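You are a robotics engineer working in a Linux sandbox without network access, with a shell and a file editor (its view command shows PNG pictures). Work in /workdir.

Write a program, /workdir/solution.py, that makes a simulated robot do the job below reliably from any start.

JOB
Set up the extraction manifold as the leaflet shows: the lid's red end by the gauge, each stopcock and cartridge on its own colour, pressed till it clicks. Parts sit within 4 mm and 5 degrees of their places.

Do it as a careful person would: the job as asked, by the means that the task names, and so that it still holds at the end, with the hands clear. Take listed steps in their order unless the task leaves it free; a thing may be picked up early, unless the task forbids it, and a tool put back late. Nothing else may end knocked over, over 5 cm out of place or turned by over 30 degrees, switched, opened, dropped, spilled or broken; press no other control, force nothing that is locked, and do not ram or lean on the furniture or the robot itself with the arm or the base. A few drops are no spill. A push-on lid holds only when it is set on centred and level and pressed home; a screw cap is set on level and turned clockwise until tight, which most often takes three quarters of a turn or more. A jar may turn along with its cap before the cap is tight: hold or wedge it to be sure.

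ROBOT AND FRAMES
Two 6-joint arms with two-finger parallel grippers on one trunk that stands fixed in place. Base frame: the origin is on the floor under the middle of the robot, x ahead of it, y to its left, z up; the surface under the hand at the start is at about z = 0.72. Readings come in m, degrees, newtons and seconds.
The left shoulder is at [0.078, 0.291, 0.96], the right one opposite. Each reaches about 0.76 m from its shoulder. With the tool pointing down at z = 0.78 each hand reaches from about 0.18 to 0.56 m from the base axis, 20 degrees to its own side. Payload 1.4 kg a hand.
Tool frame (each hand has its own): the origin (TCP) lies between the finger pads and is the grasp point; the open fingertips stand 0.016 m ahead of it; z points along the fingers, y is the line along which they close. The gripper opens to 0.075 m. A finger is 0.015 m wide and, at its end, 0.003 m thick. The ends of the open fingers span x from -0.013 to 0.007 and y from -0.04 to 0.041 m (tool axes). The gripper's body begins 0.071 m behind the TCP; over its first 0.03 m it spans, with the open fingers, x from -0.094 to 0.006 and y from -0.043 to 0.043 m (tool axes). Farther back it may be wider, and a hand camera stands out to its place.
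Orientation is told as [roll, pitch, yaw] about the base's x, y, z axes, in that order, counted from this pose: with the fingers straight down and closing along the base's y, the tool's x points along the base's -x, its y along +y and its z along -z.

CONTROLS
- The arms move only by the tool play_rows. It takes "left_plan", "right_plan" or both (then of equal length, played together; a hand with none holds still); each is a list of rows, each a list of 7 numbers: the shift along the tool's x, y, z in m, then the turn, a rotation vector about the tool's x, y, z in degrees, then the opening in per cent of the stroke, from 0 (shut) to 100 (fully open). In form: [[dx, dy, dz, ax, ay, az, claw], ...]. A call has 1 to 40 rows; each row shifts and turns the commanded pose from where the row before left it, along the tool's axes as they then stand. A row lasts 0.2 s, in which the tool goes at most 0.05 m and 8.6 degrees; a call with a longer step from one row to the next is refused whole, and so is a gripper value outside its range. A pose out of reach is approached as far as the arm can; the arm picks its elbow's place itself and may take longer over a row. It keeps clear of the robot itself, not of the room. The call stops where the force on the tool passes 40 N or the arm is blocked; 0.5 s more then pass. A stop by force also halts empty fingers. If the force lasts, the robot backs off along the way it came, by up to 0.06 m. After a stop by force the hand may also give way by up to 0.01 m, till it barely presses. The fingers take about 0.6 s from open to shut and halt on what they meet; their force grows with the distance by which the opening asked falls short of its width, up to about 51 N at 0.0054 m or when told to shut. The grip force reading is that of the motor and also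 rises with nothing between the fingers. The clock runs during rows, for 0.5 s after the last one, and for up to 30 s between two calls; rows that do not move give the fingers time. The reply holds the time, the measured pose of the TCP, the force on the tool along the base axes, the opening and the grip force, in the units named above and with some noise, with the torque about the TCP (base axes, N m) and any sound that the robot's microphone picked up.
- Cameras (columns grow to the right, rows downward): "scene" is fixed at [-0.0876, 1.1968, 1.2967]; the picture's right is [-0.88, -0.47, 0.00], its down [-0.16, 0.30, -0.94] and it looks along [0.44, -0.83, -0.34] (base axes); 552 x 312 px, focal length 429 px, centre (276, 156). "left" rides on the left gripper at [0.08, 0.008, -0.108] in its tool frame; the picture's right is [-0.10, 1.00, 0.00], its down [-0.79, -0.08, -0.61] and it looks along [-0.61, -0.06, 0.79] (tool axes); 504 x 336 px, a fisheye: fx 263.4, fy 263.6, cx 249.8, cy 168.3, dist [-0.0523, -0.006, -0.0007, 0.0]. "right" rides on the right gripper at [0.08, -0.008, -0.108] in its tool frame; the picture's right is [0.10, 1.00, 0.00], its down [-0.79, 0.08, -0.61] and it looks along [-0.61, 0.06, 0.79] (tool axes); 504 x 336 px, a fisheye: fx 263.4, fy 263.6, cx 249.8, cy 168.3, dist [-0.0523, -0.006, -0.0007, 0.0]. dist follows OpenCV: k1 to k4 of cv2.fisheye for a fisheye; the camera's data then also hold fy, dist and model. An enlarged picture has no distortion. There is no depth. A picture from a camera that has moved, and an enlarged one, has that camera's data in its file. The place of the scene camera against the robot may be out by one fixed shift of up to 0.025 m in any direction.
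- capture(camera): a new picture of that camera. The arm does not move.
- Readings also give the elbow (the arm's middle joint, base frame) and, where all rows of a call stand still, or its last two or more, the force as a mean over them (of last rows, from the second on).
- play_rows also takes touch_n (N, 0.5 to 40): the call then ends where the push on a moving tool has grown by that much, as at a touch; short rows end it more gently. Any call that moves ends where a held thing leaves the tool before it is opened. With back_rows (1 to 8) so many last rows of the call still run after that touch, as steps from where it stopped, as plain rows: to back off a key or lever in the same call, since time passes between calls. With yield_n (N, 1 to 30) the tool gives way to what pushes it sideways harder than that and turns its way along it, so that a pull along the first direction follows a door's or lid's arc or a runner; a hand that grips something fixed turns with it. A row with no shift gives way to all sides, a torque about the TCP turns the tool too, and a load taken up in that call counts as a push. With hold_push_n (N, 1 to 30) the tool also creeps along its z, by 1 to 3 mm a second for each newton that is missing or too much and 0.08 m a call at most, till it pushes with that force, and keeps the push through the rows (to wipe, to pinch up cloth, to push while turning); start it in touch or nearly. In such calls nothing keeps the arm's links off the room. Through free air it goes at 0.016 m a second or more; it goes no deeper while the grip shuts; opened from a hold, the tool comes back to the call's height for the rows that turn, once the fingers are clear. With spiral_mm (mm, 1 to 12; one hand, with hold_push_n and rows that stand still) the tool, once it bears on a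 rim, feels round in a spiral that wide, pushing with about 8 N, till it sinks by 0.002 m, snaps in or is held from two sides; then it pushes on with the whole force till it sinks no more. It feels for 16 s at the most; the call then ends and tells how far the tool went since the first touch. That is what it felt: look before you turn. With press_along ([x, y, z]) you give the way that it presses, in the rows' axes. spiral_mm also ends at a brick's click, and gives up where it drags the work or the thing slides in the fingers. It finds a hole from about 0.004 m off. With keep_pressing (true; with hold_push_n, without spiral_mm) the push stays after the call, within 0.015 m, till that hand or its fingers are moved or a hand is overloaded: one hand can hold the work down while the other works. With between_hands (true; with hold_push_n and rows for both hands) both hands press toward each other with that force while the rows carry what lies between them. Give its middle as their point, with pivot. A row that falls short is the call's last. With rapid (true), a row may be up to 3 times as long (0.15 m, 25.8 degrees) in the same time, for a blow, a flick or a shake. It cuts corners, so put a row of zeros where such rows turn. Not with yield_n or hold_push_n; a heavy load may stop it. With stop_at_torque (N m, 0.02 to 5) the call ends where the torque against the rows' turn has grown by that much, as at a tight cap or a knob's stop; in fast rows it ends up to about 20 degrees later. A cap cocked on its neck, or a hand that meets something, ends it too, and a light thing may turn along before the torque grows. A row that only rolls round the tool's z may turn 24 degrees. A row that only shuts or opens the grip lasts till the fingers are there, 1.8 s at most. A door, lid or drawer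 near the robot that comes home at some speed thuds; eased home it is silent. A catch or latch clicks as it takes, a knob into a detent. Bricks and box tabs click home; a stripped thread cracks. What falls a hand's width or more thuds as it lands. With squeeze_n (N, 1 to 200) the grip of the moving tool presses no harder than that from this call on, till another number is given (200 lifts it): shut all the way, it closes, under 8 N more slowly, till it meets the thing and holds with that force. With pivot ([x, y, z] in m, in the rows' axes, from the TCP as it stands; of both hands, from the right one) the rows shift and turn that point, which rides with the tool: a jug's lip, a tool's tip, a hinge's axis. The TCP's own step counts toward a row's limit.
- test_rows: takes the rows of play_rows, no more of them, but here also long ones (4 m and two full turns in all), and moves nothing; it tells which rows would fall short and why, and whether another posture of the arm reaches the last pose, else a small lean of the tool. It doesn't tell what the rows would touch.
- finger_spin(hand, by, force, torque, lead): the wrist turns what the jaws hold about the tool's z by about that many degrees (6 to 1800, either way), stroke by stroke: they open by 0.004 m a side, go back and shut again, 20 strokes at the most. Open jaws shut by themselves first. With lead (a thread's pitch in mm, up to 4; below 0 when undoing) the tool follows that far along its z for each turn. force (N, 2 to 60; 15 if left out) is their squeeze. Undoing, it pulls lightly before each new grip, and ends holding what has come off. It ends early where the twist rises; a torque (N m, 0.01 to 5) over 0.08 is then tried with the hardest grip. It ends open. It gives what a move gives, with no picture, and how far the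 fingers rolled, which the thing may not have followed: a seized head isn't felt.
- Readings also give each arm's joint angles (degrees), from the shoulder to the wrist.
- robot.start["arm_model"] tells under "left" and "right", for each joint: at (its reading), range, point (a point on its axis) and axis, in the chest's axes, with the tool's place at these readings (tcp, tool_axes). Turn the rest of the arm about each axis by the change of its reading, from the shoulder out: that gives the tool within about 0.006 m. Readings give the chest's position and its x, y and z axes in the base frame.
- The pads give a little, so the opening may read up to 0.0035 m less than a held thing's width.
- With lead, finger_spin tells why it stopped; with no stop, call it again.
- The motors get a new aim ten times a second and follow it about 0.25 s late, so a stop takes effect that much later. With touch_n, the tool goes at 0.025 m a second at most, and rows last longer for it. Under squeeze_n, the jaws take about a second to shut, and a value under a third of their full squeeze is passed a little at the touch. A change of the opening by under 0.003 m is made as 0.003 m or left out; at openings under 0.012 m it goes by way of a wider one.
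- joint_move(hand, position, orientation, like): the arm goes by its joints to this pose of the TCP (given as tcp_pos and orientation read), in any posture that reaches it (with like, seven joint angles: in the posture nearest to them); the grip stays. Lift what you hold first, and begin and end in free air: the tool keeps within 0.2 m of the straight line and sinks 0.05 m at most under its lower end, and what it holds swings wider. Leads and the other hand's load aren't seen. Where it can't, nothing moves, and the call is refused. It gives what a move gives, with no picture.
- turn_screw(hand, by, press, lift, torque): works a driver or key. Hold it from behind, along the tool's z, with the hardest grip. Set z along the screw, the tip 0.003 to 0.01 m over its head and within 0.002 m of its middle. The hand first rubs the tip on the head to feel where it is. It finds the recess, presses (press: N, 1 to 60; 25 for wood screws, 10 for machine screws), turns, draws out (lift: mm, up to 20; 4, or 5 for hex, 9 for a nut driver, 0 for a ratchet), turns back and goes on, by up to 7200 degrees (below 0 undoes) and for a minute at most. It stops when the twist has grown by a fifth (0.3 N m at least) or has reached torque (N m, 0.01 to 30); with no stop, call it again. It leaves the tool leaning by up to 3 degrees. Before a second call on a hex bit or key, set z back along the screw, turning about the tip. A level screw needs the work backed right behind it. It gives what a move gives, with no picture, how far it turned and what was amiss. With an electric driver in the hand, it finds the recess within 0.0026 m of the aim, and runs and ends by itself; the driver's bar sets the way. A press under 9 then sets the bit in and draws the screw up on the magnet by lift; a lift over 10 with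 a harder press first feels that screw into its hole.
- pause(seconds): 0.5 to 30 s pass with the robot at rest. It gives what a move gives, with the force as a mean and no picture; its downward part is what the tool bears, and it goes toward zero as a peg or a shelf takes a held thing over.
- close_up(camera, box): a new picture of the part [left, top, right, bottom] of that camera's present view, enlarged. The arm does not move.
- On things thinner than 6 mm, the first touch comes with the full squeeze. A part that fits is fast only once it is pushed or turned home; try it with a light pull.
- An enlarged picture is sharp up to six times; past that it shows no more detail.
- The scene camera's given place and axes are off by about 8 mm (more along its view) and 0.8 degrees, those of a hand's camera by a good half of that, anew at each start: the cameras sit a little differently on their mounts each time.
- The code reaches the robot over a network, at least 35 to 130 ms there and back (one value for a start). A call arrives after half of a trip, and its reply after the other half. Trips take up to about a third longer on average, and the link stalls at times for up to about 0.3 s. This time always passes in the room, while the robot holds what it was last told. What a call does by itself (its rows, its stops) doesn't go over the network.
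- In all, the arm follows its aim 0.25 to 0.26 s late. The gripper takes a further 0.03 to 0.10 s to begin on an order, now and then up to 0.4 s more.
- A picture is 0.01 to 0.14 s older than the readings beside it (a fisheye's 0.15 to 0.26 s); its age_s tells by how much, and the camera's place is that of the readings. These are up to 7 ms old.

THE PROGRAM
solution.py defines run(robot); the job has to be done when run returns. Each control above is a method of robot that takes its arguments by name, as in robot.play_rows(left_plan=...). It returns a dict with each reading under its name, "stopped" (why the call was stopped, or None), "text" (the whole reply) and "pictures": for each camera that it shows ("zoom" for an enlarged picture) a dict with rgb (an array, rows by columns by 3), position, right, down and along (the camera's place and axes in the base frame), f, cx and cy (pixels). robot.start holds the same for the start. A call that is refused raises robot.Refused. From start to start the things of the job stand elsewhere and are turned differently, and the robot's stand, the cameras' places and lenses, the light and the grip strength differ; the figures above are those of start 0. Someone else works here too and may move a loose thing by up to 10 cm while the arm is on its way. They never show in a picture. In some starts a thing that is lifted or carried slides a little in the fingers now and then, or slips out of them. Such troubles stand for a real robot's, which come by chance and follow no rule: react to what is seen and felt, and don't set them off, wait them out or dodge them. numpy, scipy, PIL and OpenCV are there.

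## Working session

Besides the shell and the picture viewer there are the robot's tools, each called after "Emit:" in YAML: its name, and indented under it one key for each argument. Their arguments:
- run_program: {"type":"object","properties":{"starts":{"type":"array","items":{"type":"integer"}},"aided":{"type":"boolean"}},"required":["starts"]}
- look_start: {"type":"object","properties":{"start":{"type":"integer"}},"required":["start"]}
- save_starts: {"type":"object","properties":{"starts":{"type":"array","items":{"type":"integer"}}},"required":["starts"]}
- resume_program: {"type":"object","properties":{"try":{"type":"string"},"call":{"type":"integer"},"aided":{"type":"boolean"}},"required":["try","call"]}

Start 0 reads:
time_s: 0.0
left_tcp_pos: [0.2898, 0.1637, 0.9781]
left_orientation: [-0.7, 0.2, -0.2]
left_ft_force: [-0.8, 0.8, 0.2]
left_ft_torque: [-0.03, -0.03, -0.01]
left_finger_gap: 0.075
left_gripper_force: 0.0
left_joint angles: [26.1, 7.3, 0.0, 97.3, 75.3, 89.3, 25.9]
left_elbow: [0.1081, 0.276, 1.2221]
right_tcp_pos: [0.3007, -0.1413, 0.9784]
right_orientation: [0.6, 0.0, 0.7]
right_ft_force: [0.0, -0.1, -0.4]
right_ft_torque: [0.04, 0.02, 0.03]
right_finger_gap: 0.075
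right_gripper_force: 0.0
right_joint angles: [28.9, 11.5, 0.0, 92.2, 76.0, 89.4, 28.2]
right_elbow: [0.124, -0.2651, 1.2189]
chest position: [0.0001, 0.0, 0.96]
chest axes: [[1.0, 0.0004, 0.0], [-0.0004, 1.0, 0.0], [0.0, 0.0, 1.0]]
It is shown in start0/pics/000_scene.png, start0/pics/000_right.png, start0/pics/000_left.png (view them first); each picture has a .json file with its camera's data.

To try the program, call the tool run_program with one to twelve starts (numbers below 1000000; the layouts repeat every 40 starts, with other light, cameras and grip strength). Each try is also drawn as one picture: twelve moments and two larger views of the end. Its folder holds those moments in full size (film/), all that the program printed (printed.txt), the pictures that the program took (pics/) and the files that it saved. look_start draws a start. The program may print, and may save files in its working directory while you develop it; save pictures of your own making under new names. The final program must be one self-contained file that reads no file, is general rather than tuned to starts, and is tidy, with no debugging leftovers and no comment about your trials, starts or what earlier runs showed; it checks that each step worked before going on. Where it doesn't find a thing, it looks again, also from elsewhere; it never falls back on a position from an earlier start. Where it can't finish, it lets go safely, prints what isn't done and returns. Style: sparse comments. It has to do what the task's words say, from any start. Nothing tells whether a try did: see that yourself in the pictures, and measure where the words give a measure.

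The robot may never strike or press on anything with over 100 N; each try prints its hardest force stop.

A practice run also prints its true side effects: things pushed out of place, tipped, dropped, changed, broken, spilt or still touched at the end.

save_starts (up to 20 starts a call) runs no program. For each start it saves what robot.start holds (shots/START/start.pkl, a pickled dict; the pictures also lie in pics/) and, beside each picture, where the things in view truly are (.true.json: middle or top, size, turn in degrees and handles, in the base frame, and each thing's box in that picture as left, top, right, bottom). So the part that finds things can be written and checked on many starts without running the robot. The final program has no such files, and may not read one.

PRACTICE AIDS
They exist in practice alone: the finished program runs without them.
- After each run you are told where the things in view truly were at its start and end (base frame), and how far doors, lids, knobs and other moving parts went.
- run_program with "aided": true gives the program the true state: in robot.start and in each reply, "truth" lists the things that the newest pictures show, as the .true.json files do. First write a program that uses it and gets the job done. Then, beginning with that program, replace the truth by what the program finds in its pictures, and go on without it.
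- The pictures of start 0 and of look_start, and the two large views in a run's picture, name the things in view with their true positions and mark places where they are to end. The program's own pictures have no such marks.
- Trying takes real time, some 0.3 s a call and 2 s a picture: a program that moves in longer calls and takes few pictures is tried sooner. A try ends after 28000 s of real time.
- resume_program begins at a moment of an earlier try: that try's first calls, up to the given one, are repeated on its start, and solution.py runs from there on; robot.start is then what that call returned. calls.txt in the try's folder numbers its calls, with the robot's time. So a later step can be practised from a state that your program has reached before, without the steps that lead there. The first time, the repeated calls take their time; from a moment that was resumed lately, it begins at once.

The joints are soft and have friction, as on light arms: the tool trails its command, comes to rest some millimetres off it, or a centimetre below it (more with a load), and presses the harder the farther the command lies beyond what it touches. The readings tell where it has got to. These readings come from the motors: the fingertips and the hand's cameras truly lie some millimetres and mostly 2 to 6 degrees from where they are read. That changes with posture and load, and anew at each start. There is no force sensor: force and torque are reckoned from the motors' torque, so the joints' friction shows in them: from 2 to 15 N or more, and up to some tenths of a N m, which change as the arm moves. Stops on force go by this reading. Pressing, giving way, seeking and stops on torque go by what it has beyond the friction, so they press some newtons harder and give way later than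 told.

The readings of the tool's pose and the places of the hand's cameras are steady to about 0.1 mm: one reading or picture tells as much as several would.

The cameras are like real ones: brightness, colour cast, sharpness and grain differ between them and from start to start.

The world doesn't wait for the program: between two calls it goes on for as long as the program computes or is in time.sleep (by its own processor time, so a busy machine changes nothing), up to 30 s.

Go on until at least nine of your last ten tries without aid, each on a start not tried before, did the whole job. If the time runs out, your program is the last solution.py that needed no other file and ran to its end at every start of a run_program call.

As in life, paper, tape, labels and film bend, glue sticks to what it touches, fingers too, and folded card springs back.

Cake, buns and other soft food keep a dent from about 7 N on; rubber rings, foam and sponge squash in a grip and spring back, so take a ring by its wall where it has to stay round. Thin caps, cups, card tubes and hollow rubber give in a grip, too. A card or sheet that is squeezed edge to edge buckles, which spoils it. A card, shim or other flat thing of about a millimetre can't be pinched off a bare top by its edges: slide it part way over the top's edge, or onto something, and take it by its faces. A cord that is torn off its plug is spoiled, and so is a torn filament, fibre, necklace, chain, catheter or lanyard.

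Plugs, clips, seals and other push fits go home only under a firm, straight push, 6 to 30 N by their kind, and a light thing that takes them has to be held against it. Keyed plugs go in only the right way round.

```bash
cd /workdir; ls -laR . | head -50; cat start0/pics/*.json; nproc; python3 -c "import cv2, scipy, numpy; print(cv2.__version__, scipy.__version__, numpy.__version__)"; python3 --version
```

```text
.:
total 16
drwxr-xr-x  4 agent agent 4096 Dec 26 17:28 .
drwxr-xr-x 22 root  root  4096 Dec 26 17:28 ..
drwxr-xr-x  2 agent agent 4096 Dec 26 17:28 pics
drwxr-xr-x  3 agent agent 4096 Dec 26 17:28 start0

./pics:
total 8
drwxr-xr-x 2 agent agent 4096 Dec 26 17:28 .
drwxr-xr-x 4 agent agent 4096 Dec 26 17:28 ..

./start0:
total 12
drwxr-xr-x 3 agent agent 4096 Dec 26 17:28 .
drwxr-xr-x 4 agent agent 4096 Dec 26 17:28 ..
drwxr-xr-x 2 agent agent 4096 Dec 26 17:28 pics

./start0/pics:
total 868
drwxr-xr-x 2 agent agent   4096 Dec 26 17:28 .
drwxr-xr-x 3 agent agent   4096 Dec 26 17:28 ..
-rw-r--r-- 1 agent agent    271 Jan  1  1970 000_left.json
-rw-r--r-- 1 agent agent 270112 Jan  1  1970 000_left.png
-rw-r--r-- 1 agent agent    272 Jan  1  1970 000_right.json
-rw-r--r-- 1 agent agent 274493 Jan  1  1970 000_right.png
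-rw-r--r-- 1 agent agent    198 Jan  1  1970 000_scene.json
-rw-r--r-- 1 agent agent 318193 Jan  1  1970 000_scene.png
{"position": [0.2099, 0.173, 1.0866], "right": [0.1008, 0.9949, -0.0125], "down": [0.7884, -0.0721, 0.611], "along": [0.6068, -0.0714, -0.7916], "f": 263.4, "cx": 249.8, "cy": 168.3, "fy": 263.6, "dist": [-0.0523, -0.006, -0.0007, 0.0], "model": "fisheye", "age_s": 0.21}{"position": [0.222, -0.1518, 1.0865], "right": [-0.1099, 0.9939, 0.0113], "down": [0.7859, 0.0799, 0.6132], "along": [0.6085, 0.0763, -0.7898], "f": 263.4, "cx": 249.8, "cy": 168.3, "fy": 263.6, "dist": [-0.0523, -0.006, -0.0007, 0.0], "model": "fisheye", "age_s": 0.212}{"position": [-0.0876, 1.1968, 1.2967], "right": [-0.8826, -0.4702, 0.0], "down": [-0.1605, 0.3012, -0.94], "along": [0.4419, -0.8296, -0.3413], "f": 428.6, "cx": 276.0, "cy": 156.0, "age_s": 0.122}2
4.12.0 1.16.1 2.3.5
Python 3.13.15
```

View /workdir/start0/pics/000_scene.png

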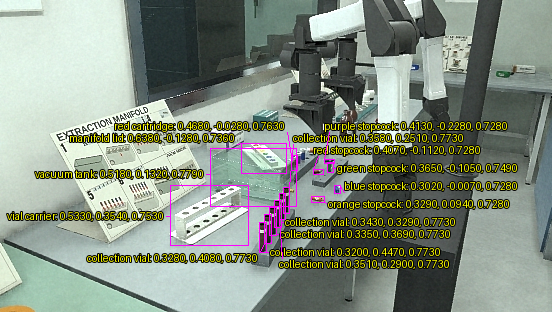

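View /workdir/start0/pics/000_right.png

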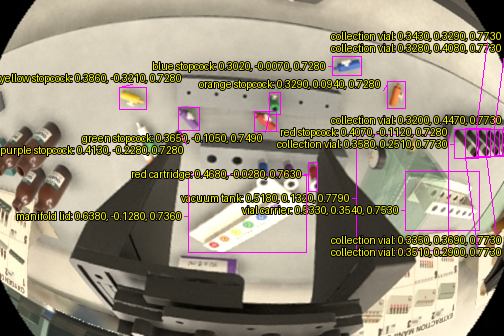

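View /workdir/start0/pics/000_left.png

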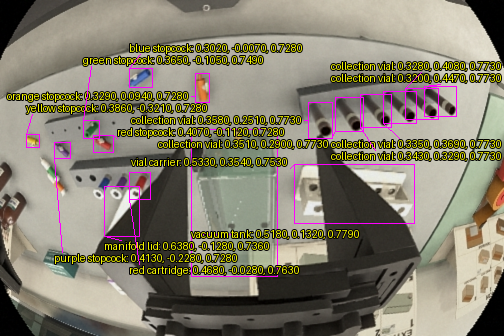

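Emit:
save_starts:
  starts: [0,1,2,3,4,5,6,7,8,9,10,11,12,13,14,15,16,17,18,19]

```text
shots/0: start.pkl, pics/000_scene.true.json, pics/000_right.true.json, pics/000_left.true.json
shots/1: start.pkl, pics/000_scene.true.json, pics/000_right.true.json, pics/000_left.true.json
shots/2: start.pkl, pics/000_scene.true.json, pics/000_right.true.json, pics/000_left.true.json
shots/3: start.pkl, pics/000_scene.true.json, pics/000_right.true.json, pics/000_left.true.json
shots/4: start.pkl, pics/000_scene.true.json, pics/000_right.true.json, pics/000_left.true.json
shots/5: start.pkl, pics/000_scene.true.json, pics/000_right.true.json, pics/000_left.true.json
shots/6: start.pkl, pics/000_scene.true.json, pics/000_right.true.json, pics/000_left.true.json
shots/7: start.pkl, pics/000_scene.true.json, pics/000_right.true.json, pics/000_left.true.json
shots/8: start.pkl, pics/000_scene.true.json, pics/000_right.true.json, pics/000_left.true.json
shots/9: start.pkl, pics/000_scene.true.json, pics/000_right.true.json, pics/000_left.true.json
shots/10: start.pkl, pics/000_scene.true.json, pics/000_right.true.json, pics/000_left.true.json
shots/11: start.pkl, pics/000_scene.true.json, pics/000_right.true.json, pics/000_left.true.json
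shots/12: start.pkl, pics/000_scene.true.json, pics/000_right.true.json, pics/000_left.true.json
shots/13: start.pkl, pics/000_scene.true.json, pics/000_right.true.json, pics/000_left.true.json
shots/14: start.pkl, pics/000_scene.true.json, pics/000_right.true.json, pics/000_left.true.json
shots/15: start.pkl, pics/000_scene.true.json, pics/000_right.true.json, pics/000_left.true.json
shots/16: start.pkl, pics/000_scene.true.json, pics/000_right.true.json, pics/000_left.true.json
shots/17: start.pkl, pics/000_scene.true.json, pics/000_right.true.json, pics/000_left.true.json
shots/18: start.pkl, pics/000_scene.true.json, pics/000_right.true.json, pics/000_left.true.json
shots/19: start.pkl, pics/000_scene.true.json, pics/000_right.true.json, pics/000_left.true.json
```

Emit:
look_start:
  start: 1

```text
time_s: 0.0
left_tcp_pos: [0.3309, 0.2187, 0.999]
left_orientation: [0.5, -0.3, -0.1]
left_ft_force: [-0.6, -0.4, -0.5]
left_ft_torque: [0.0, -0.02, -0.02]
left_finger_gap: 0.075
left_gripper_force: 0.1
left_joint angles: [14.8, 11.6, 0.0, 87.4, 80.8, 90.6, 14.6]
left_elbow: [0.131, 0.2811, 1.2191]
right_tcp_pos: [0.2915, -0.4176, 0.9755]
right_orientation: [-0.1, 0.5, -0.6]
right_ft_force: [0.4, -0.5, -0.4]
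right_ft_torque: [0.02, -0.01, 0.02]
right_finger_gap: 0.075
right_gripper_force: 0.1
right_joint angles: [-23.0, 6.4, 0.0, 99.0, 75.1, 90.3, -22.4]
right_elbow: [0.1061, -0.319, 1.2219]
chest position: [-0.0002, 0.0001, 0.96]
chest axes: [[1.0, 0.0, 0.0], [0.0, 1.0, 0.0], [0.0, 0.0, 1.0]]
pictures: runs/002_start1/pics/000_scene.png, runs/002_start1/pics/000_right.png, runs/002_start1/pics/000_left.png
```

```bash
cd /workdir; ls -R shots/0; for f in shots/0/pics/*.true.json; do echo $f; cat $f; echo; done; python3 -c "
import pickle
d=pickle.load(open('shots/0/start.pkl','rb'))
for k,v in d.items():
    if k=='pictures':
        for kk,vv in v.items(): print(kk,{a:(b if a!='rgb' else b.shape) for a,b in vv.items()})
    else: print(k,':',v)
"
```

```text
shots/0:
pics
start.pkl

shots/0/pics:
000_left.json
000_left.png
000_left.true.json
000_right.json
000_right.png
000_right.true.json
000_scene.json
000_scene.png
000_scene.true.json
shots/0/pics/000_left.true.json
{"time_s": 0.0, "things": [{"name": "vacuum tank", "centre": [0.518, 0.132, 0.779], "size": [0.264, 0.122, 0.118], "yaw": 0.0, "tilt": 0, "foot_top_z": [0.72, 0.838], "box": [191, 129, 277, 276]}, {"name": "vial carrier", "centre": [0.533, 0.354, 0.753], "size": [0.228, 0.084, 0.067], "yaw": -98.0, "tilt": 0, "foot_top_z": [0.72, 0.787], "handles": [[0.533, 0.354, 0.781]], "box": [294, 164, 414, 223]}, {"name": "collection vial", "centre": [0.32, 0.447, 0.773], "size": [0.016, 0.016, 0.092], "yaw": -79.0, "tilt": 0, "foot_top_z": [0.727, 0.819], "box": [424, 86, 456, 116]}, {"name": "collection vial", "centre": [0.328, 0.408, 0.773], "size": [0.016, 0.016, 0.092], "yaw": -79.0, "tilt": 0, "foot_top_z": [0.727, 0.819], "box": [405, 88, 438, 119]}, {"name": "collection vial", "centre": [0.335, 0.369, 0.773],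 "size": [0.016, 0.016, 0.092], "yaw": -79.0, "tilt": 0, "foot_top_z": [0.727, 0.819], "box": [383, 91, 416, 123]}, {"name": "collection vial", "centre": [0.343, 0.329, 0.773], "size": [0.016, 0.016, 0.092], "yaw": -79.0, "tilt": 0, "foot_top_z": [0.727, 0.819], "box": [360, 94, 391, 127]}, {"name": "collection vial", "centre": [0.351, 0.29, 0.773], "size": [0.016, 0.016, 0.092], "yaw": -79.0, "tilt": 0, "foot_top_z": [0.727, 0.819], "box": [335, 97, 363, 131]}, {"name": "collection vial", "centre": [0.358, 0.251, 0.773], "size": [0.016, 0.016, 0.092], "yaw": -79.0, "tilt": 0, "foot_top_z": [0.727, 0.819], "box": [308, 102, 332, 138]}, {"name": "manifold lid", "centre": [0.638, -0.128, 0.736], "size": [0.244, 0.1, 0.032], "yaw": 140.0, "tilt": 0, "foot_top_z": [0.72, 0.752], "handles": [[0.638, -0.128, 0.744]], "box": [104, 186, 139, 236]}, {"name": "red stopcock", "centre": [0.407, -0.112, 0.728], "size": [0.013, 0.018, 0.041], "yaw": -39.0, "tilt": 90, "foot_top_z": [0.717, 0.738], "box": [93, 135, 113, 152]}, {"name": "orange stopcock", "centre": [0.329, 0.094, 0.728], "size": [0.013, 0.018, 0.041], "yaw": -88.0, "tilt": 90, "foot_top_z": [0.717, 0.738], "box": [195, 73, 209, 102]}, {"name": "yellow stopcock", "centre": [0.386, -0.321, 0.728], "size": [0.013, 0.018, 0.041], "yaw": 159.0, "tilt": 90, "foot_top_z": [0.717, 0.738], "box": [26, 134, 39, 147]}, {"name": "green stopcock", "centre": [0.365, -0.105, 0.749], "size": [0.013, 0.018, 0.041], "yaw": -90.0, "tilt": 0, "foot_top_z": [0.729, 0.77], "box": [83, 120, 99, 138]}, {"name": "blue stopcock", "centre": [0.302, -0.007, 0.728], "size": [0.013, 0.018, 0.041], "yaw": 24.0, "tilt": 90, "foot_top_z": [0.717, 0.738], "box": [129, 68, 152, 87]}, {"name": "purple stopcock", "centre": [0.413, -0.228, 0.728], "size": [0.013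, 0.018, 0.041], "yaw": -49.0, "tilt": 90, "foot_top_z": [0.717, 0.738], "box": [54, 142, 70, 158]}, {"name": "red cartridge", "centre": [0.468, -0.028, 0.763], "size": [0.021, 0.021, 0.073], "yaw": -89.0, "tilt": 0, "foot_top_z": [0.727, 0.8], "box": [129, 172, 150, 199]}]}
shots/0/pics/000_right.true.json
{"time_s": 0.0, "things": [{"name": "vacuum tank", "centre": [0.518, 0.132, 0.779], "size": [0.264, 0.122, 0.118], "yaw": 0.0, "tilt": 0, "foot_top_z": [0.72, 0.838], "box": [356, 134, 448, 250]}, {"name": "vial carrier", "centre": [0.533, 0.354, 0.753], "size": [0.228, 0.084, 0.067], "yaw": -98.0, "tilt": 0, "foot_top_z": [0.72, 0.787], "handles": [[0.533, 0.354, 0.781]], "box": [405, 171, 479, 230]}, {"name": "collection vial", "centre": [0.32, 0.447, 0.773], "size": [0.016, 0.016, 0.092], "yaw": -79.0, "tilt": 0, "foot_top_z": [0.727, 0.819], "box": [502, 130, 521, 154]}, {"name": "collection vial", "centre": [0.328, 0.408, 0.773], "size": [0.016, 0.016, 0.092], "yaw": -79.0, "tilt": 0, "foot_top_z": [0.727, 0.819], "box": [494, 129, 515, 155]}, {"name": "collection vial", "centre": [0.335, 0.369, 0.773], "size": [0.016, 0.016, 0.092], "yaw": -79.0, "tilt": 0, "foot_top_z": [0.727, 0.819], "box": [486, 129, 507, 156]}, {"name": "collection vial", "centre": [0.343, 0.329, 0.773], "size": [0.016, 0.016, 0.092], "yaw": -79.0, "tilt": 0, "foot_top_z": [0.727, 0.819], "box": [476, 129, 499, 156]}, {"name": "collection vial", "centre": [0.351, 0.29, 0.773], "size": [0.016, 0.016, 0.092], "yaw": -79.0, "tilt": 0, "foot_top_z": [0.727, 0.819], "box": [465, 128, 490, 157]}, {"name": "collection vial", "centre": [0.358, 0.251, 0.773], "size": [0.016, 0.016, 0.092], "yaw": -79.0, "tilt": 0, "foot_top_z": [0.727, 0.819], "box": [454, 129, 478, 158]}, {"name": "manifold lid", "centre":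 [0.638, -0.128, 0.736], "size": [0.244, 0.1, 0.032], "yaw": 140.0, "tilt": 0, "foot_top_z": [0.72, 0.752], "handles": [[0.638, -0.128, 0.744]], "box": [188, 175, 306, 252]}, {"name": "red stopcock", "centre": [0.407, -0.112, 0.728], "size": [0.013, 0.018, 0.041], "yaw": -39.0, "tilt": 90, "foot_top_z": [0.717, 0.738], "box": [254, 111, 276, 131]}, {"name": "orange stopcock", "centre": [0.329, 0.094, 0.728], "size": [0.013, 0.018, 0.041], "yaw": -88.0, "tilt": 90, "foot_top_z": [0.717, 0.738], "box": [387, 81, 405, 108]}, {"name": "yellow stopcock", "centre": [0.386, -0.321, 0.728], "size": [0.013, 0.018, 0.041], "yaw": 159.0, "tilt": 90, "foot_top_z": [0.717, 0.738], "box": [119, 87, 146, 109]}, {"name": "green stopcock", "centre": [0.365, -0.105, 0.749], "size": [0.013, 0.018, 0.041], "yaw": -90.0, "tilt": 0, "foot_top_z": [0.729, 0.77], "box": [269, 92, 280, 114]}, {"name": "blue stopcock", "centre": [0.302, -0.007, 0.728], "size": [0.013, 0.018, 0.041], "yaw": 24.0, "tilt": 90, "foot_top_z": [0.717, 0.738], "box": [332, 56, 361, 75]}, {"name": "purple stopcock", "centre": [0.413, -0.228, 0.728], "size": [0.013, 0.018, 0.041], "yaw": -49.0, "tilt": 90, "foot_top_z": [0.717, 0.738], "box": [178, 107, 199, 130]}, {"name": "red cartridge", "centre": [0.468, -0.028, 0.763], "size": [0.021, 0.021, 0.073], "yaw": -89.0, "tilt": 0, "foot_top_z": [0.727, 0.8], "box": [308, 162, 317, 191]}]}
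shots/0/pics/000_scene.true.json
{"time_s": 0.0, "things": [{"name": "vacuum tank", "centre": [0.518, 0.132, 0.779], "size": [0.264, 0.122, 0.118], "yaw": 0.0, "tilt": 0, "foot_top_z": [0.72, 0.838], "box": [210, 148, 296, 206]}, {"name": "vial carrier", "centre": [0.533, 0.354, 0.753], "size": [0.228, 0.084, 0.067], "yaw": -98.0, "tilt": 0, "foot_top_z": [0.72, 0.787], "handles": [[0.533, 0.354, 0.781]], "box": [170, 185, 248, 245]}, {"name": "collection vial", "centre": [0.32, 0.447, 0.773], "size": [0.016, 0.016, 0.092], "yaw": -79.0, "tilt": 0, "foot_top_z": [0.727, 0.819], "box": [259, 222, 266, 252]}, {"name": "collection vial", "centre": [0.328, 0.408, 0.773], "size": [0.016, 0.016, 0.092], "yaw": -79.0, "tilt": 0, "foot_top_z": [0.727, 0.819], "box": [264, 214, 271, 243]}, {"name": "collection vial", "centre": [0.335, 0.369, 0.773], "size": [0.016, 0.016, 0.092], "yaw": -79.0, "tilt": 0, "foot_top_z": [0.727, 0.819], "box": [269, 207, 276, 235]}, {"name": "collection vial", "centre": [0.343, 0.329, 0.773], "size": [0.016, 0.016, 0.092], "yaw": -79.0, "tilt": 0, "foot_top_z": [0.727, 0.819], "box": [274, 200, 281, 227]}, {"name": "collection vial", "centre": [0.351, 0.29, 0.773], "size": [0.016, 0.016, 0.092], "yaw": -79.0, "tilt": 0, "foot_top_z": [0.727, 0.819], "box": [279, 193, 285, 219]}, {"name": "collection vial", "centre": [0.358, 0.251, 0.773], "size": [0.016, 0.016, 0.092], "yaw": -79.0, "tilt": 0, "foot_top_z": [0.727, 0.819], "box": [283, 187, 289, 213]}, {"name": "manifold lid", "centre": [0.638, -0.128, 0.736], "size": [0.244, 0.1, 0.032], "yaw": 140.0, "tilt": 0, "foot_top_z": [0.72, 0.752], "handles": [[0.638, -0.128, 0.744]], "box": [241, 143, 286, 173]}, {"name": "red stopcock", "centre": [0.407, -0.112, 0.728], "size": [0.013, 0.018, 0.041], "yaw":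 -39.0, "tilt": 90, "foot_top_z": [0.717, 0.738], "box": [313, 169, 323, 174]}, {"name": "orange stopcock", "centre": [0.329, 0.094, 0.728], "size": [0.013, 0.018, 0.041], "yaw": -88.0, "tilt": 90, "foot_top_z": [0.717, 0.738], "box": [311, 196, 324, 202]}, {"name": "yellow stopcock", "centre": [0.386, -0.321, 0.728], "size": [0.013, 0.018, 0.041], "yaw": 159.0, "tilt": 90, "foot_top_z": [0.717, 0.738]}, {"name": "green stopcock", "centre": [0.365, -0.105, 0.749], "size": [0.013, 0.018, 0.041], "yaw": -90.0, "tilt": 0, "foot_top_z": [0.729, 0.77], "box": [327, 162, 333, 172]}, {"name": "blue stopcock", "centre": [0.302, -0.007, 0.728], "size": [0.013, 0.018, 0.041], "yaw": 24.0, "tilt": 90, "foot_top_z": [0.717, 0.738], "box": [334, 185, 340, 193]}, {"name": "purple stopcock", "centre": [0.413, -0.228, 0.728], "size": [0.013, 0.018, 0.041], "yaw": -49.0, "tilt": 90, "foot_top_z": [0.717, 0.738], "box": [324, 159, 334, 163]}, {"name": "red cartridge", "centre": [0.468, -0.028, 0.763], "size": [0.021, 0.021, 0.073], "yaw": -89.0, "tilt": 0, "foot_top_z": [0.727, 0.8], "box": [291, 155, 297, 170]}]}
stopped : None
text : time_s: 0.0
left_tcp_pos: [0.2898, 0.1637, 0.9781]
left_orientation: [-0.7, 0.2, -0.2]
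left_ft_force: [-0.8, 0.8, 0.2]
left_ft_torque: [-0.03, -0.03, -0.01]
left_finger_gap: 0.075
left_gripper_force: 0.0
left_joint angles: [26.1, 7.3, 0.0, 97.3, 75.3, 89.3, 25.9]
left_elbow: [0.1081, 0.276, 1.2221]
right_tcp_pos: [0.3007, -0.1413, 0.9784]
right_orientation: [0.6, 0.0, 0.7]
right_ft_force: [0.0, -0.1, -0.4]
right_ft_torque: [0.04, 0.02, 0.03]
right_finger_gap: 0.075
right_gripper_force: 0.0
right_joint angles: [28.9, 11.5, 0.0, 92.2, 76.0, 89.4, 28.2]
right_elbow: [0.124, -0.2651, 1.2189]
chest position: [0.0001, 0.0, 0.96]
chest axes: [[1.0, 0.0004, 0.0], [-0.0004, 1.0, 0.0], [0.0, 0.0, 1.0]]
time_s : 0.0
left_tcp_pos : [0.2898, 0.1637, 0.9781]
left_orientation : [-0.7, 0.2, -0.2]
left_ft_force : [-0.8, 0.8, 0.2]
left_ft_torque : [-0.03, -0.03, -0.01]
left_finger_gap : 0.075
left_gripper_force : 0.0
left_joint angles : [26.1, 7.3, 0.0, 97.3, 75.3, 89.3, 25.9]
left_elbow : [0.1081, 0.276, 1.2221]
right_tcp_pos : [0.3007, -0.1413, 0.9784]
right_orientation : [0.6, 0.0, 0.7]
right_ft_force : [0.0, -0.1, -0.4]
right_ft_torque : [0.04, 0.02, 0.03]
right_finger_gap : 0.075
right_gripper_force : 0.0
right_joint angles : [28.9, 11.5, 0.0, 92.2, 76.0, 89.4, 28.2]
right_elbow : [0.124, -0.2651, 1.2189]
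chest position : [0.0001, 0.0, 0.96]
chest axes : [[1.0, 0.0004, 0.0], [-0.0004, 1.0, 0.0], [0.0, 0.0, 1.0]]
scene {'position': array([-0.0876,  1.1968,  1.2967]), 'right': array([-0.8826, -0.4702,  0.    ]), 'down': array([-0.1605,  0.3012, -0.94  ]), 'along': array([ 0.4419, -0.8296, -0.3413]), 'f': 428.6, 'cx': 276.0, 'cy': 156.0, 'age_s': 0.122, 'rgb': (312, 552, 3)}
right {'position': array([ 0.222 , -0.1518,  1.0865]), 'right': array([-0.1099,  0.9939,  0.0113]), 'down': array([0.7859, 0.0799, 0.6132]), 'along': array([ 0.6085,  0.0763, -0.7898]), 'f': 263.4, 'cx': 249.8, 'cy': 168.3, 'fy': 263.6, 'dist': array([-0.0523, -0.006 , -0.0007,  0.    ]), 'model': 'fisheye', 'age_s': 0.212, 'rgb': (336, 504, 3)}
left {'position': array([0.2099, 0.173 , 1.0866]), 'right': array([ 0.1008,  0.9949, -0.0125]), 'down': array([ 0.7884, -0.0721,  0.611 ]), 'along': array([ 0.6068, -0.0714, -0.7916]), 'f': 263.4, 'cx': 249.8, 'cy': 168.3, 'fy': 263.6, 'dist': array([-0.0523, -0.006 , -0.0007,  0.    ]), 'model': 'fisheye', 'age_s': 0.21, 'rgb': (336, 504, 3)}
arm_model : {'left': {'at': [26.13, 7.29, 0.0, 97.34, 75.27, 89.27, 25.93], 'range': [[-148.0, 173.0], [-88.0, 118.0], [0.0, 0.0], [2.0, 175.0], [-88.0, 88.0], [2.0, 178.0], [-118.0, 118.0]], 'point': [[0.06, 0.3, -0.0409], [0.0779, 0.2912, 0.0], [0.0779, 0.2912, 0.0], [0.108, 0.2764, 0.2619], [0.3345, 0.1654, 0.2581], [0.3701, 0.1479, 0.1841], [0.3345, 0.1649, 0.1488]], 'axis': [[0.0, 0.0, -1.0], [0.4403, 0.8978, 0.0], [0.0, 0.0, 0.0], [0.4403, 0.8978, 0.0], [0.4403, 0.8978, 0.0], [0.8978, -0.4403, 0.0019], [0.0039, 0.0122, 0.9999]], 'slides': [False, False, False, False, False, False, False], 'tcp': [0.29, 0.1634, 0.0179], 'tool_axes': [[-1.0, 0.0034, 0.0038], [0.0034, 0.9999, -0.0122], [-0.0039, -0.0122, -0.9999]]}, 'right':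 {'at': [28.9, 11.53, 0.0, 92.23, 75.97, 89.43, 28.2], 'range': [[-148.0, 173.0], [-88.0, 118.0], [0.0, 0.0], [2.0, 175.0], [-88.0, 88.0], [2.0, 178.0], [-118.0, 118.0]], 'point': [[0.06, -0.3, -0.0409], [0.0775, -0.2903, 0.0], [0.0775, -0.2903, 0.0], [0.1237, -0.2648, 0.2587], [0.3445, -0.1429, 0.2587], [0.3794, -0.1237, 0.1849], [0.3448, -0.1424, 0.1494]], 'axis': [[0.0, 0.0, 1.0], [-0.4833, 0.8754, 0.0], [0.0, 0.0, 0.0], [-0.4833, 0.8754, 0.0], [-0.4833, 0.8754, 0.0], [-0.8754, -0.4833, -0.0047], [-0.0007, 0.011, -0.9999]], 'slides': [False, False, False, False, False, False, False], 'tcp': [0.3007, -0.1415, 0.0184], 'tool_axes': [[-0.9999, -0.0124, 0.0006], [-0.0124, 0.9999, 0.011], [-0.0007, 0.011, -0.9999]]}}
```

View /workdir/runs/002_start1/pics/000_scene.png

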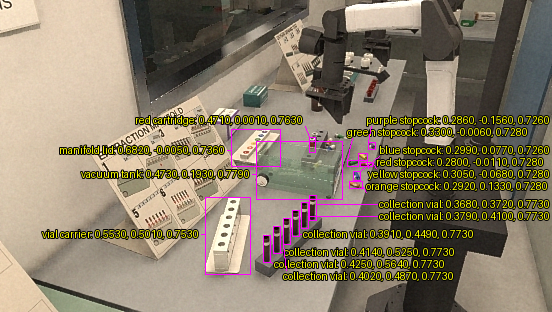

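```bash
cd /workdir; cat > solution.py <<'EOF'
def run(robot):
    r=robot.close_up(camera="scene", box=[40,95,200,245])
    print(r['text'])
    print({k:v for k,v in r['pictures']['zoom'].items() if k!='rgb'}, r['pictures']['zoom']['rgb'].shape)
    robot.close_up(camera="scene", box=[50,100,130,170])
    robot.close_up(camera="scene", box=[110,100,190,170])
    robot.close_up(camera="scene", box=[70,160,150,240])
    robot.close_up(camera="scene", box=[120,150,200,220])
    robot.close_up(camera="scene", box=[160,130,350,270])
    robot.close_up(camera="scene", box=[230,130,350,210])
    r=robot.close_up(camera="right", box=[170,50,370,250])
    print({k:v for k,v in r['pictures']['zoom'].items() if k!='rgb'}, r['pictures']['zoom']['rgb'].shape)
    robot.close_up(camera="right", box=[240,85,300,140])
    robot.close_up(camera="left", box=[170,110,330,280])
    robot.close_up(camera="left", box=[290,70,470,240])
EOF
```

```text
(no output)
```

Emit:
run_program:
  starts: [0]
  aided: true

```text
start 0: the program ran to its end; ended at 1 s after 11 calls; force stops 0; side effects: none; picture: runs/003_start0/film.png
truly, at the start (base frame, m): vacuum tank middle [0.518, 0.132, 0.779], turned 0.0 degrees; vial carrier middle [0.533, 0.354, 0.753], turned -98.0 degrees; collection vial middle [0.32, 0.447, 0.773], turned -79.0 degrees; collection vial middle [0.328, 0.408, 0.773], turned -79.0 degrees; collection vial middle [0.335, 0.369, 0.773], turned -79.0 degrees; collection vial middle [0.343, 0.329, 0.773], turned -79.0 degrees; collection vial middle [0.351, 0.29, 0.773], turned -79.0 degrees; collection vial middle [0.358, 0.251, 0.773], turned -79.0 degrees; manifold lid middle [0.638, -0.128, 0.736], turned 140.0 degrees; red stopcock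 middle [0.407, -0.112, 0.728], turned -39.0 degrees; orange stopcock middle [0.329, 0.094, 0.728], turned -88.0 degrees; yellow stopcock middle [0.386, -0.321, 0.728], turned 159.0 degrees; green stopcock middle [0.365, -0.105, 0.749], turned -90.0 degrees; blue stopcock middle [0.302, -0.007, 0.728], turned 24.0 degrees; purple stopcock middle [0.413, -0.228, 0.728], turned -49.0 degrees; red cartridge middle [0.468, -0.028, 0.763], turned -89.0 degrees
truly, at the end (base frame, m): vacuum tank middle [0.518, 0.132, 0.779], turned 0.0 degrees; vial carrier middle [0.533, 0.354, 0.753], turned -98.0 degrees; collection vial middle [0.32, 0.447, 0.773], turned -79.0 degrees; collection vial middle [0.328, 0.408, 0.773], turned -79.0 degrees; collection vial middle [0.335, 0.369, 0.773], turned -79.0 degrees; collection vial middle [0.343, 0.329, 0.773], turned -79.0 degrees; collection vial middle [0.351, 0.29, 0.773], turned -79.0 degrees; collection vial middle [0.358, 0.251, 0.773], turned -79.0 degrees; manifold lid middle [0.638, -0.128, 0.736], turned 140.0 degrees; red stopcock middle [0.407, -0.112, 0.728], turned -39.0 degrees; orange stopcock middle [0.329, 0.094, 0.728], turned -88.0 degrees; yellow stopcock middle [0.386, -0.321, 0.728], turned 159.0 degrees; green stopcock middle [0.365, -0.105, 0.749], turned -90.0 degrees; blue stopcock middle [0.302, -0.007, 0.728], turned 24.0 degrees; purple stopcock middle [0.413, -0.228, 0.728], turned -49.0 degrees; red cartridge middle [0.468, -0.028, 0.763], turned -89.0 degrees
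2.08 times; it has an f, cx and cy of its own
{'position': array([-0.0876,  1.1968,  1.2967]), 'right': array([-0.8826, -0.4702,  0.    ]), 'down': array([-0.1605,  0.3012, -0.94  ]), 'along': array([ 0.4419, -0.8296, -0.3413]), 'f': 891.5, 'cx': 574.1, 'cy': 126.9, 'age_s': 0.069} (312, 552, 3)
{'position': array([ 0.222 , -0.1518,  1.0865]), 'right': array([-0.1096,  0.9939,  0.0117]), 'down': array([0.7859, 0.0794, 0.6133]), 'along': array([ 0.6086,  0.0764, -0.7897]), 'f': 564.7, 'cx': 194.1, 'cy': 304.4, 'age_s': 0.198} (504, 504, 3)
```

```bash
cd /workdir; ls -R runs/003_start0; cat runs/003_start0/calls.txt
```

```text
runs/003_start0:
calls.txt
film
film.png
pics
printed.txt
solution.py

runs/003_start0/film:
00_0s.png
01_0s.png
02_0s.png
03_0s.png
04_0s.png
05_0s.png
06_1s.png
07_1s.png
08_1s.png
09_1s.png
10_1s.png
11_1s.png

runs/003_start0/pics:
000_left.json
000_left.png
000_right.json
000_right.png
000_scene.json
000_scene.png
001_zoom.json
001_zoom.png
002_zoom.json
002_zoom.png
003_zoom.json
003_zoom.png
004_zoom.json
004_zoom.png
005_zoom.json
005_zoom.png
006_zoom.json
006_zoom.png
007_zoom.json
007_zoom.png
008_zoom.json
008_zoom.png
009_zoom.json
009_zoom.png
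010_zoom.json
010_zoom.png
011_zoom.json
011_zoom.png
1 0.1 s close_up
2 0.2 s close_up
3 0.3 s close_up
4 0.5 s close_up
5 0.6 s close_up
6 0.7 s close_up
7 0.8 s close_up
8 0.9 s close_up
9 1.1 s close_up
10 1.2 s close_up
11 1.3 s close_up
```

View /workdir/runs/003_start0/film.png

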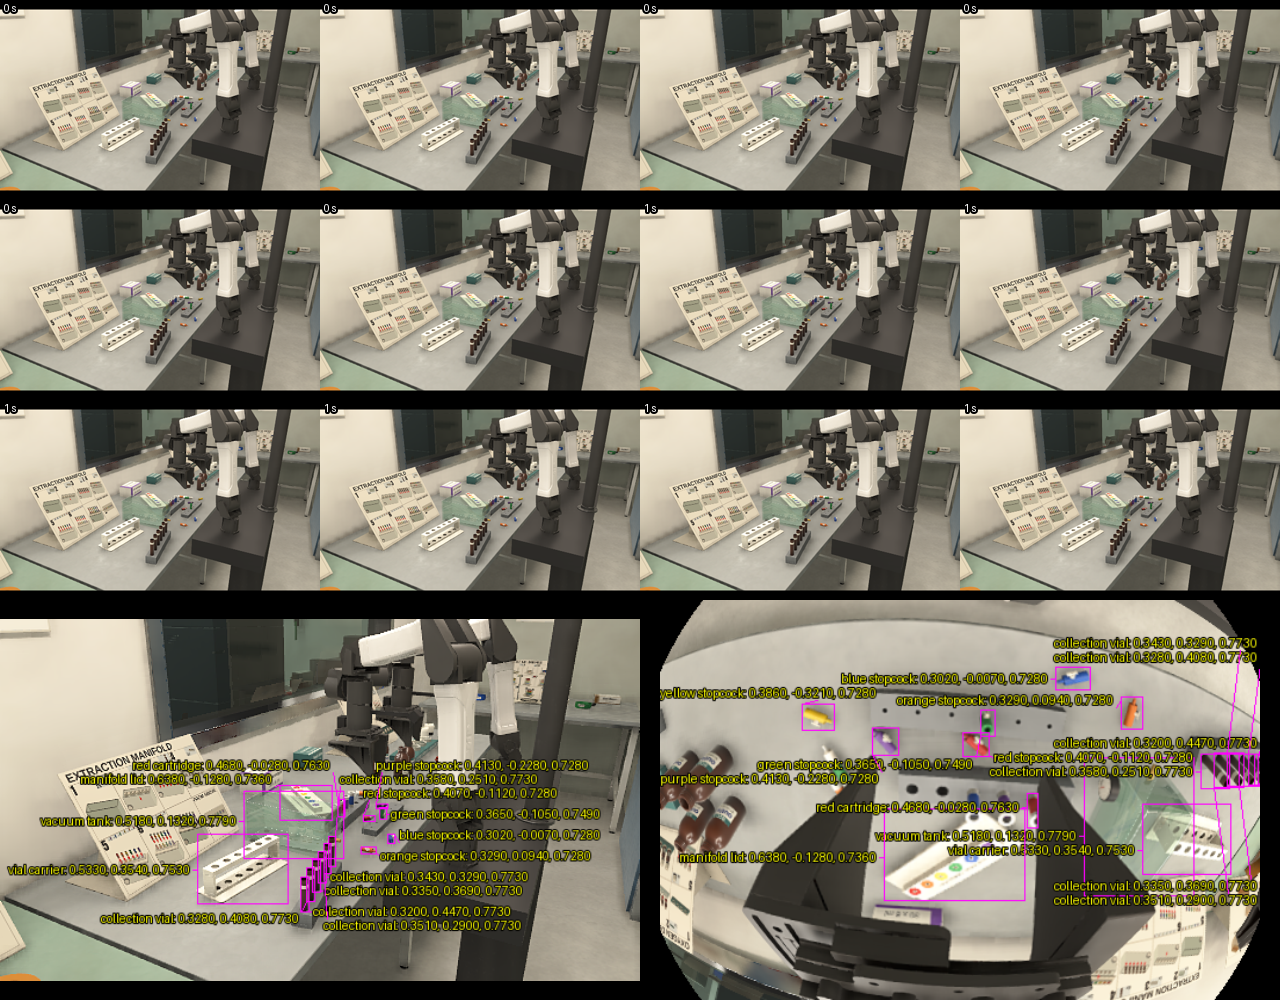

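```bash
cd /workdir; cat > mont.py <<'EOF'
import sys, cv2, numpy as np
def mont(files, out, cols=2, scale=1.0):
    ims=[cv2.imread(f) if isinstance(f,str) else f for f in files]
    ims=[cv2.resize(i,None,fx=scale,fy=scale,interpolation=cv2.INTER_CUBIC if scale>1 else cv2.INTER_AREA) for i in ims]
    h=max(i.shape[0] for i in ims); w=max(i.shape[1] for i in ims)
    rows=(len(ims)+cols-1)//cols
    M=np.zeros((rows*h,cols*w,3),np.uint8)
    for k,i in enumerate(ims):
        M[k//cols*h:k//cols*h+i.shape[0],k%cols*w:k%cols*w+i.shape[1]]=i
    cv2.imwrite(out,M)
if __name__=='__main__':
    mont(sys.argv[4:],sys.argv[1],int(sys.argv[2]),float(sys.argv[3]))
EOF
mkdir -p v; p=runs/003_start0/pics; python3 mont.py v/a.png 2 1.4 $p/002_zoom.png $p/003_zoom.png $p/004_zoom.png $p/005_zoom.png;  python3 mont.py v/b.png 3 1.0 $p/006_zoom.png $p/007_zoom.png $p/008_zoom.png $p/009_zoom.png $p/010_zoom.png $p/011_zoom.png
```

```text
(no output)
```

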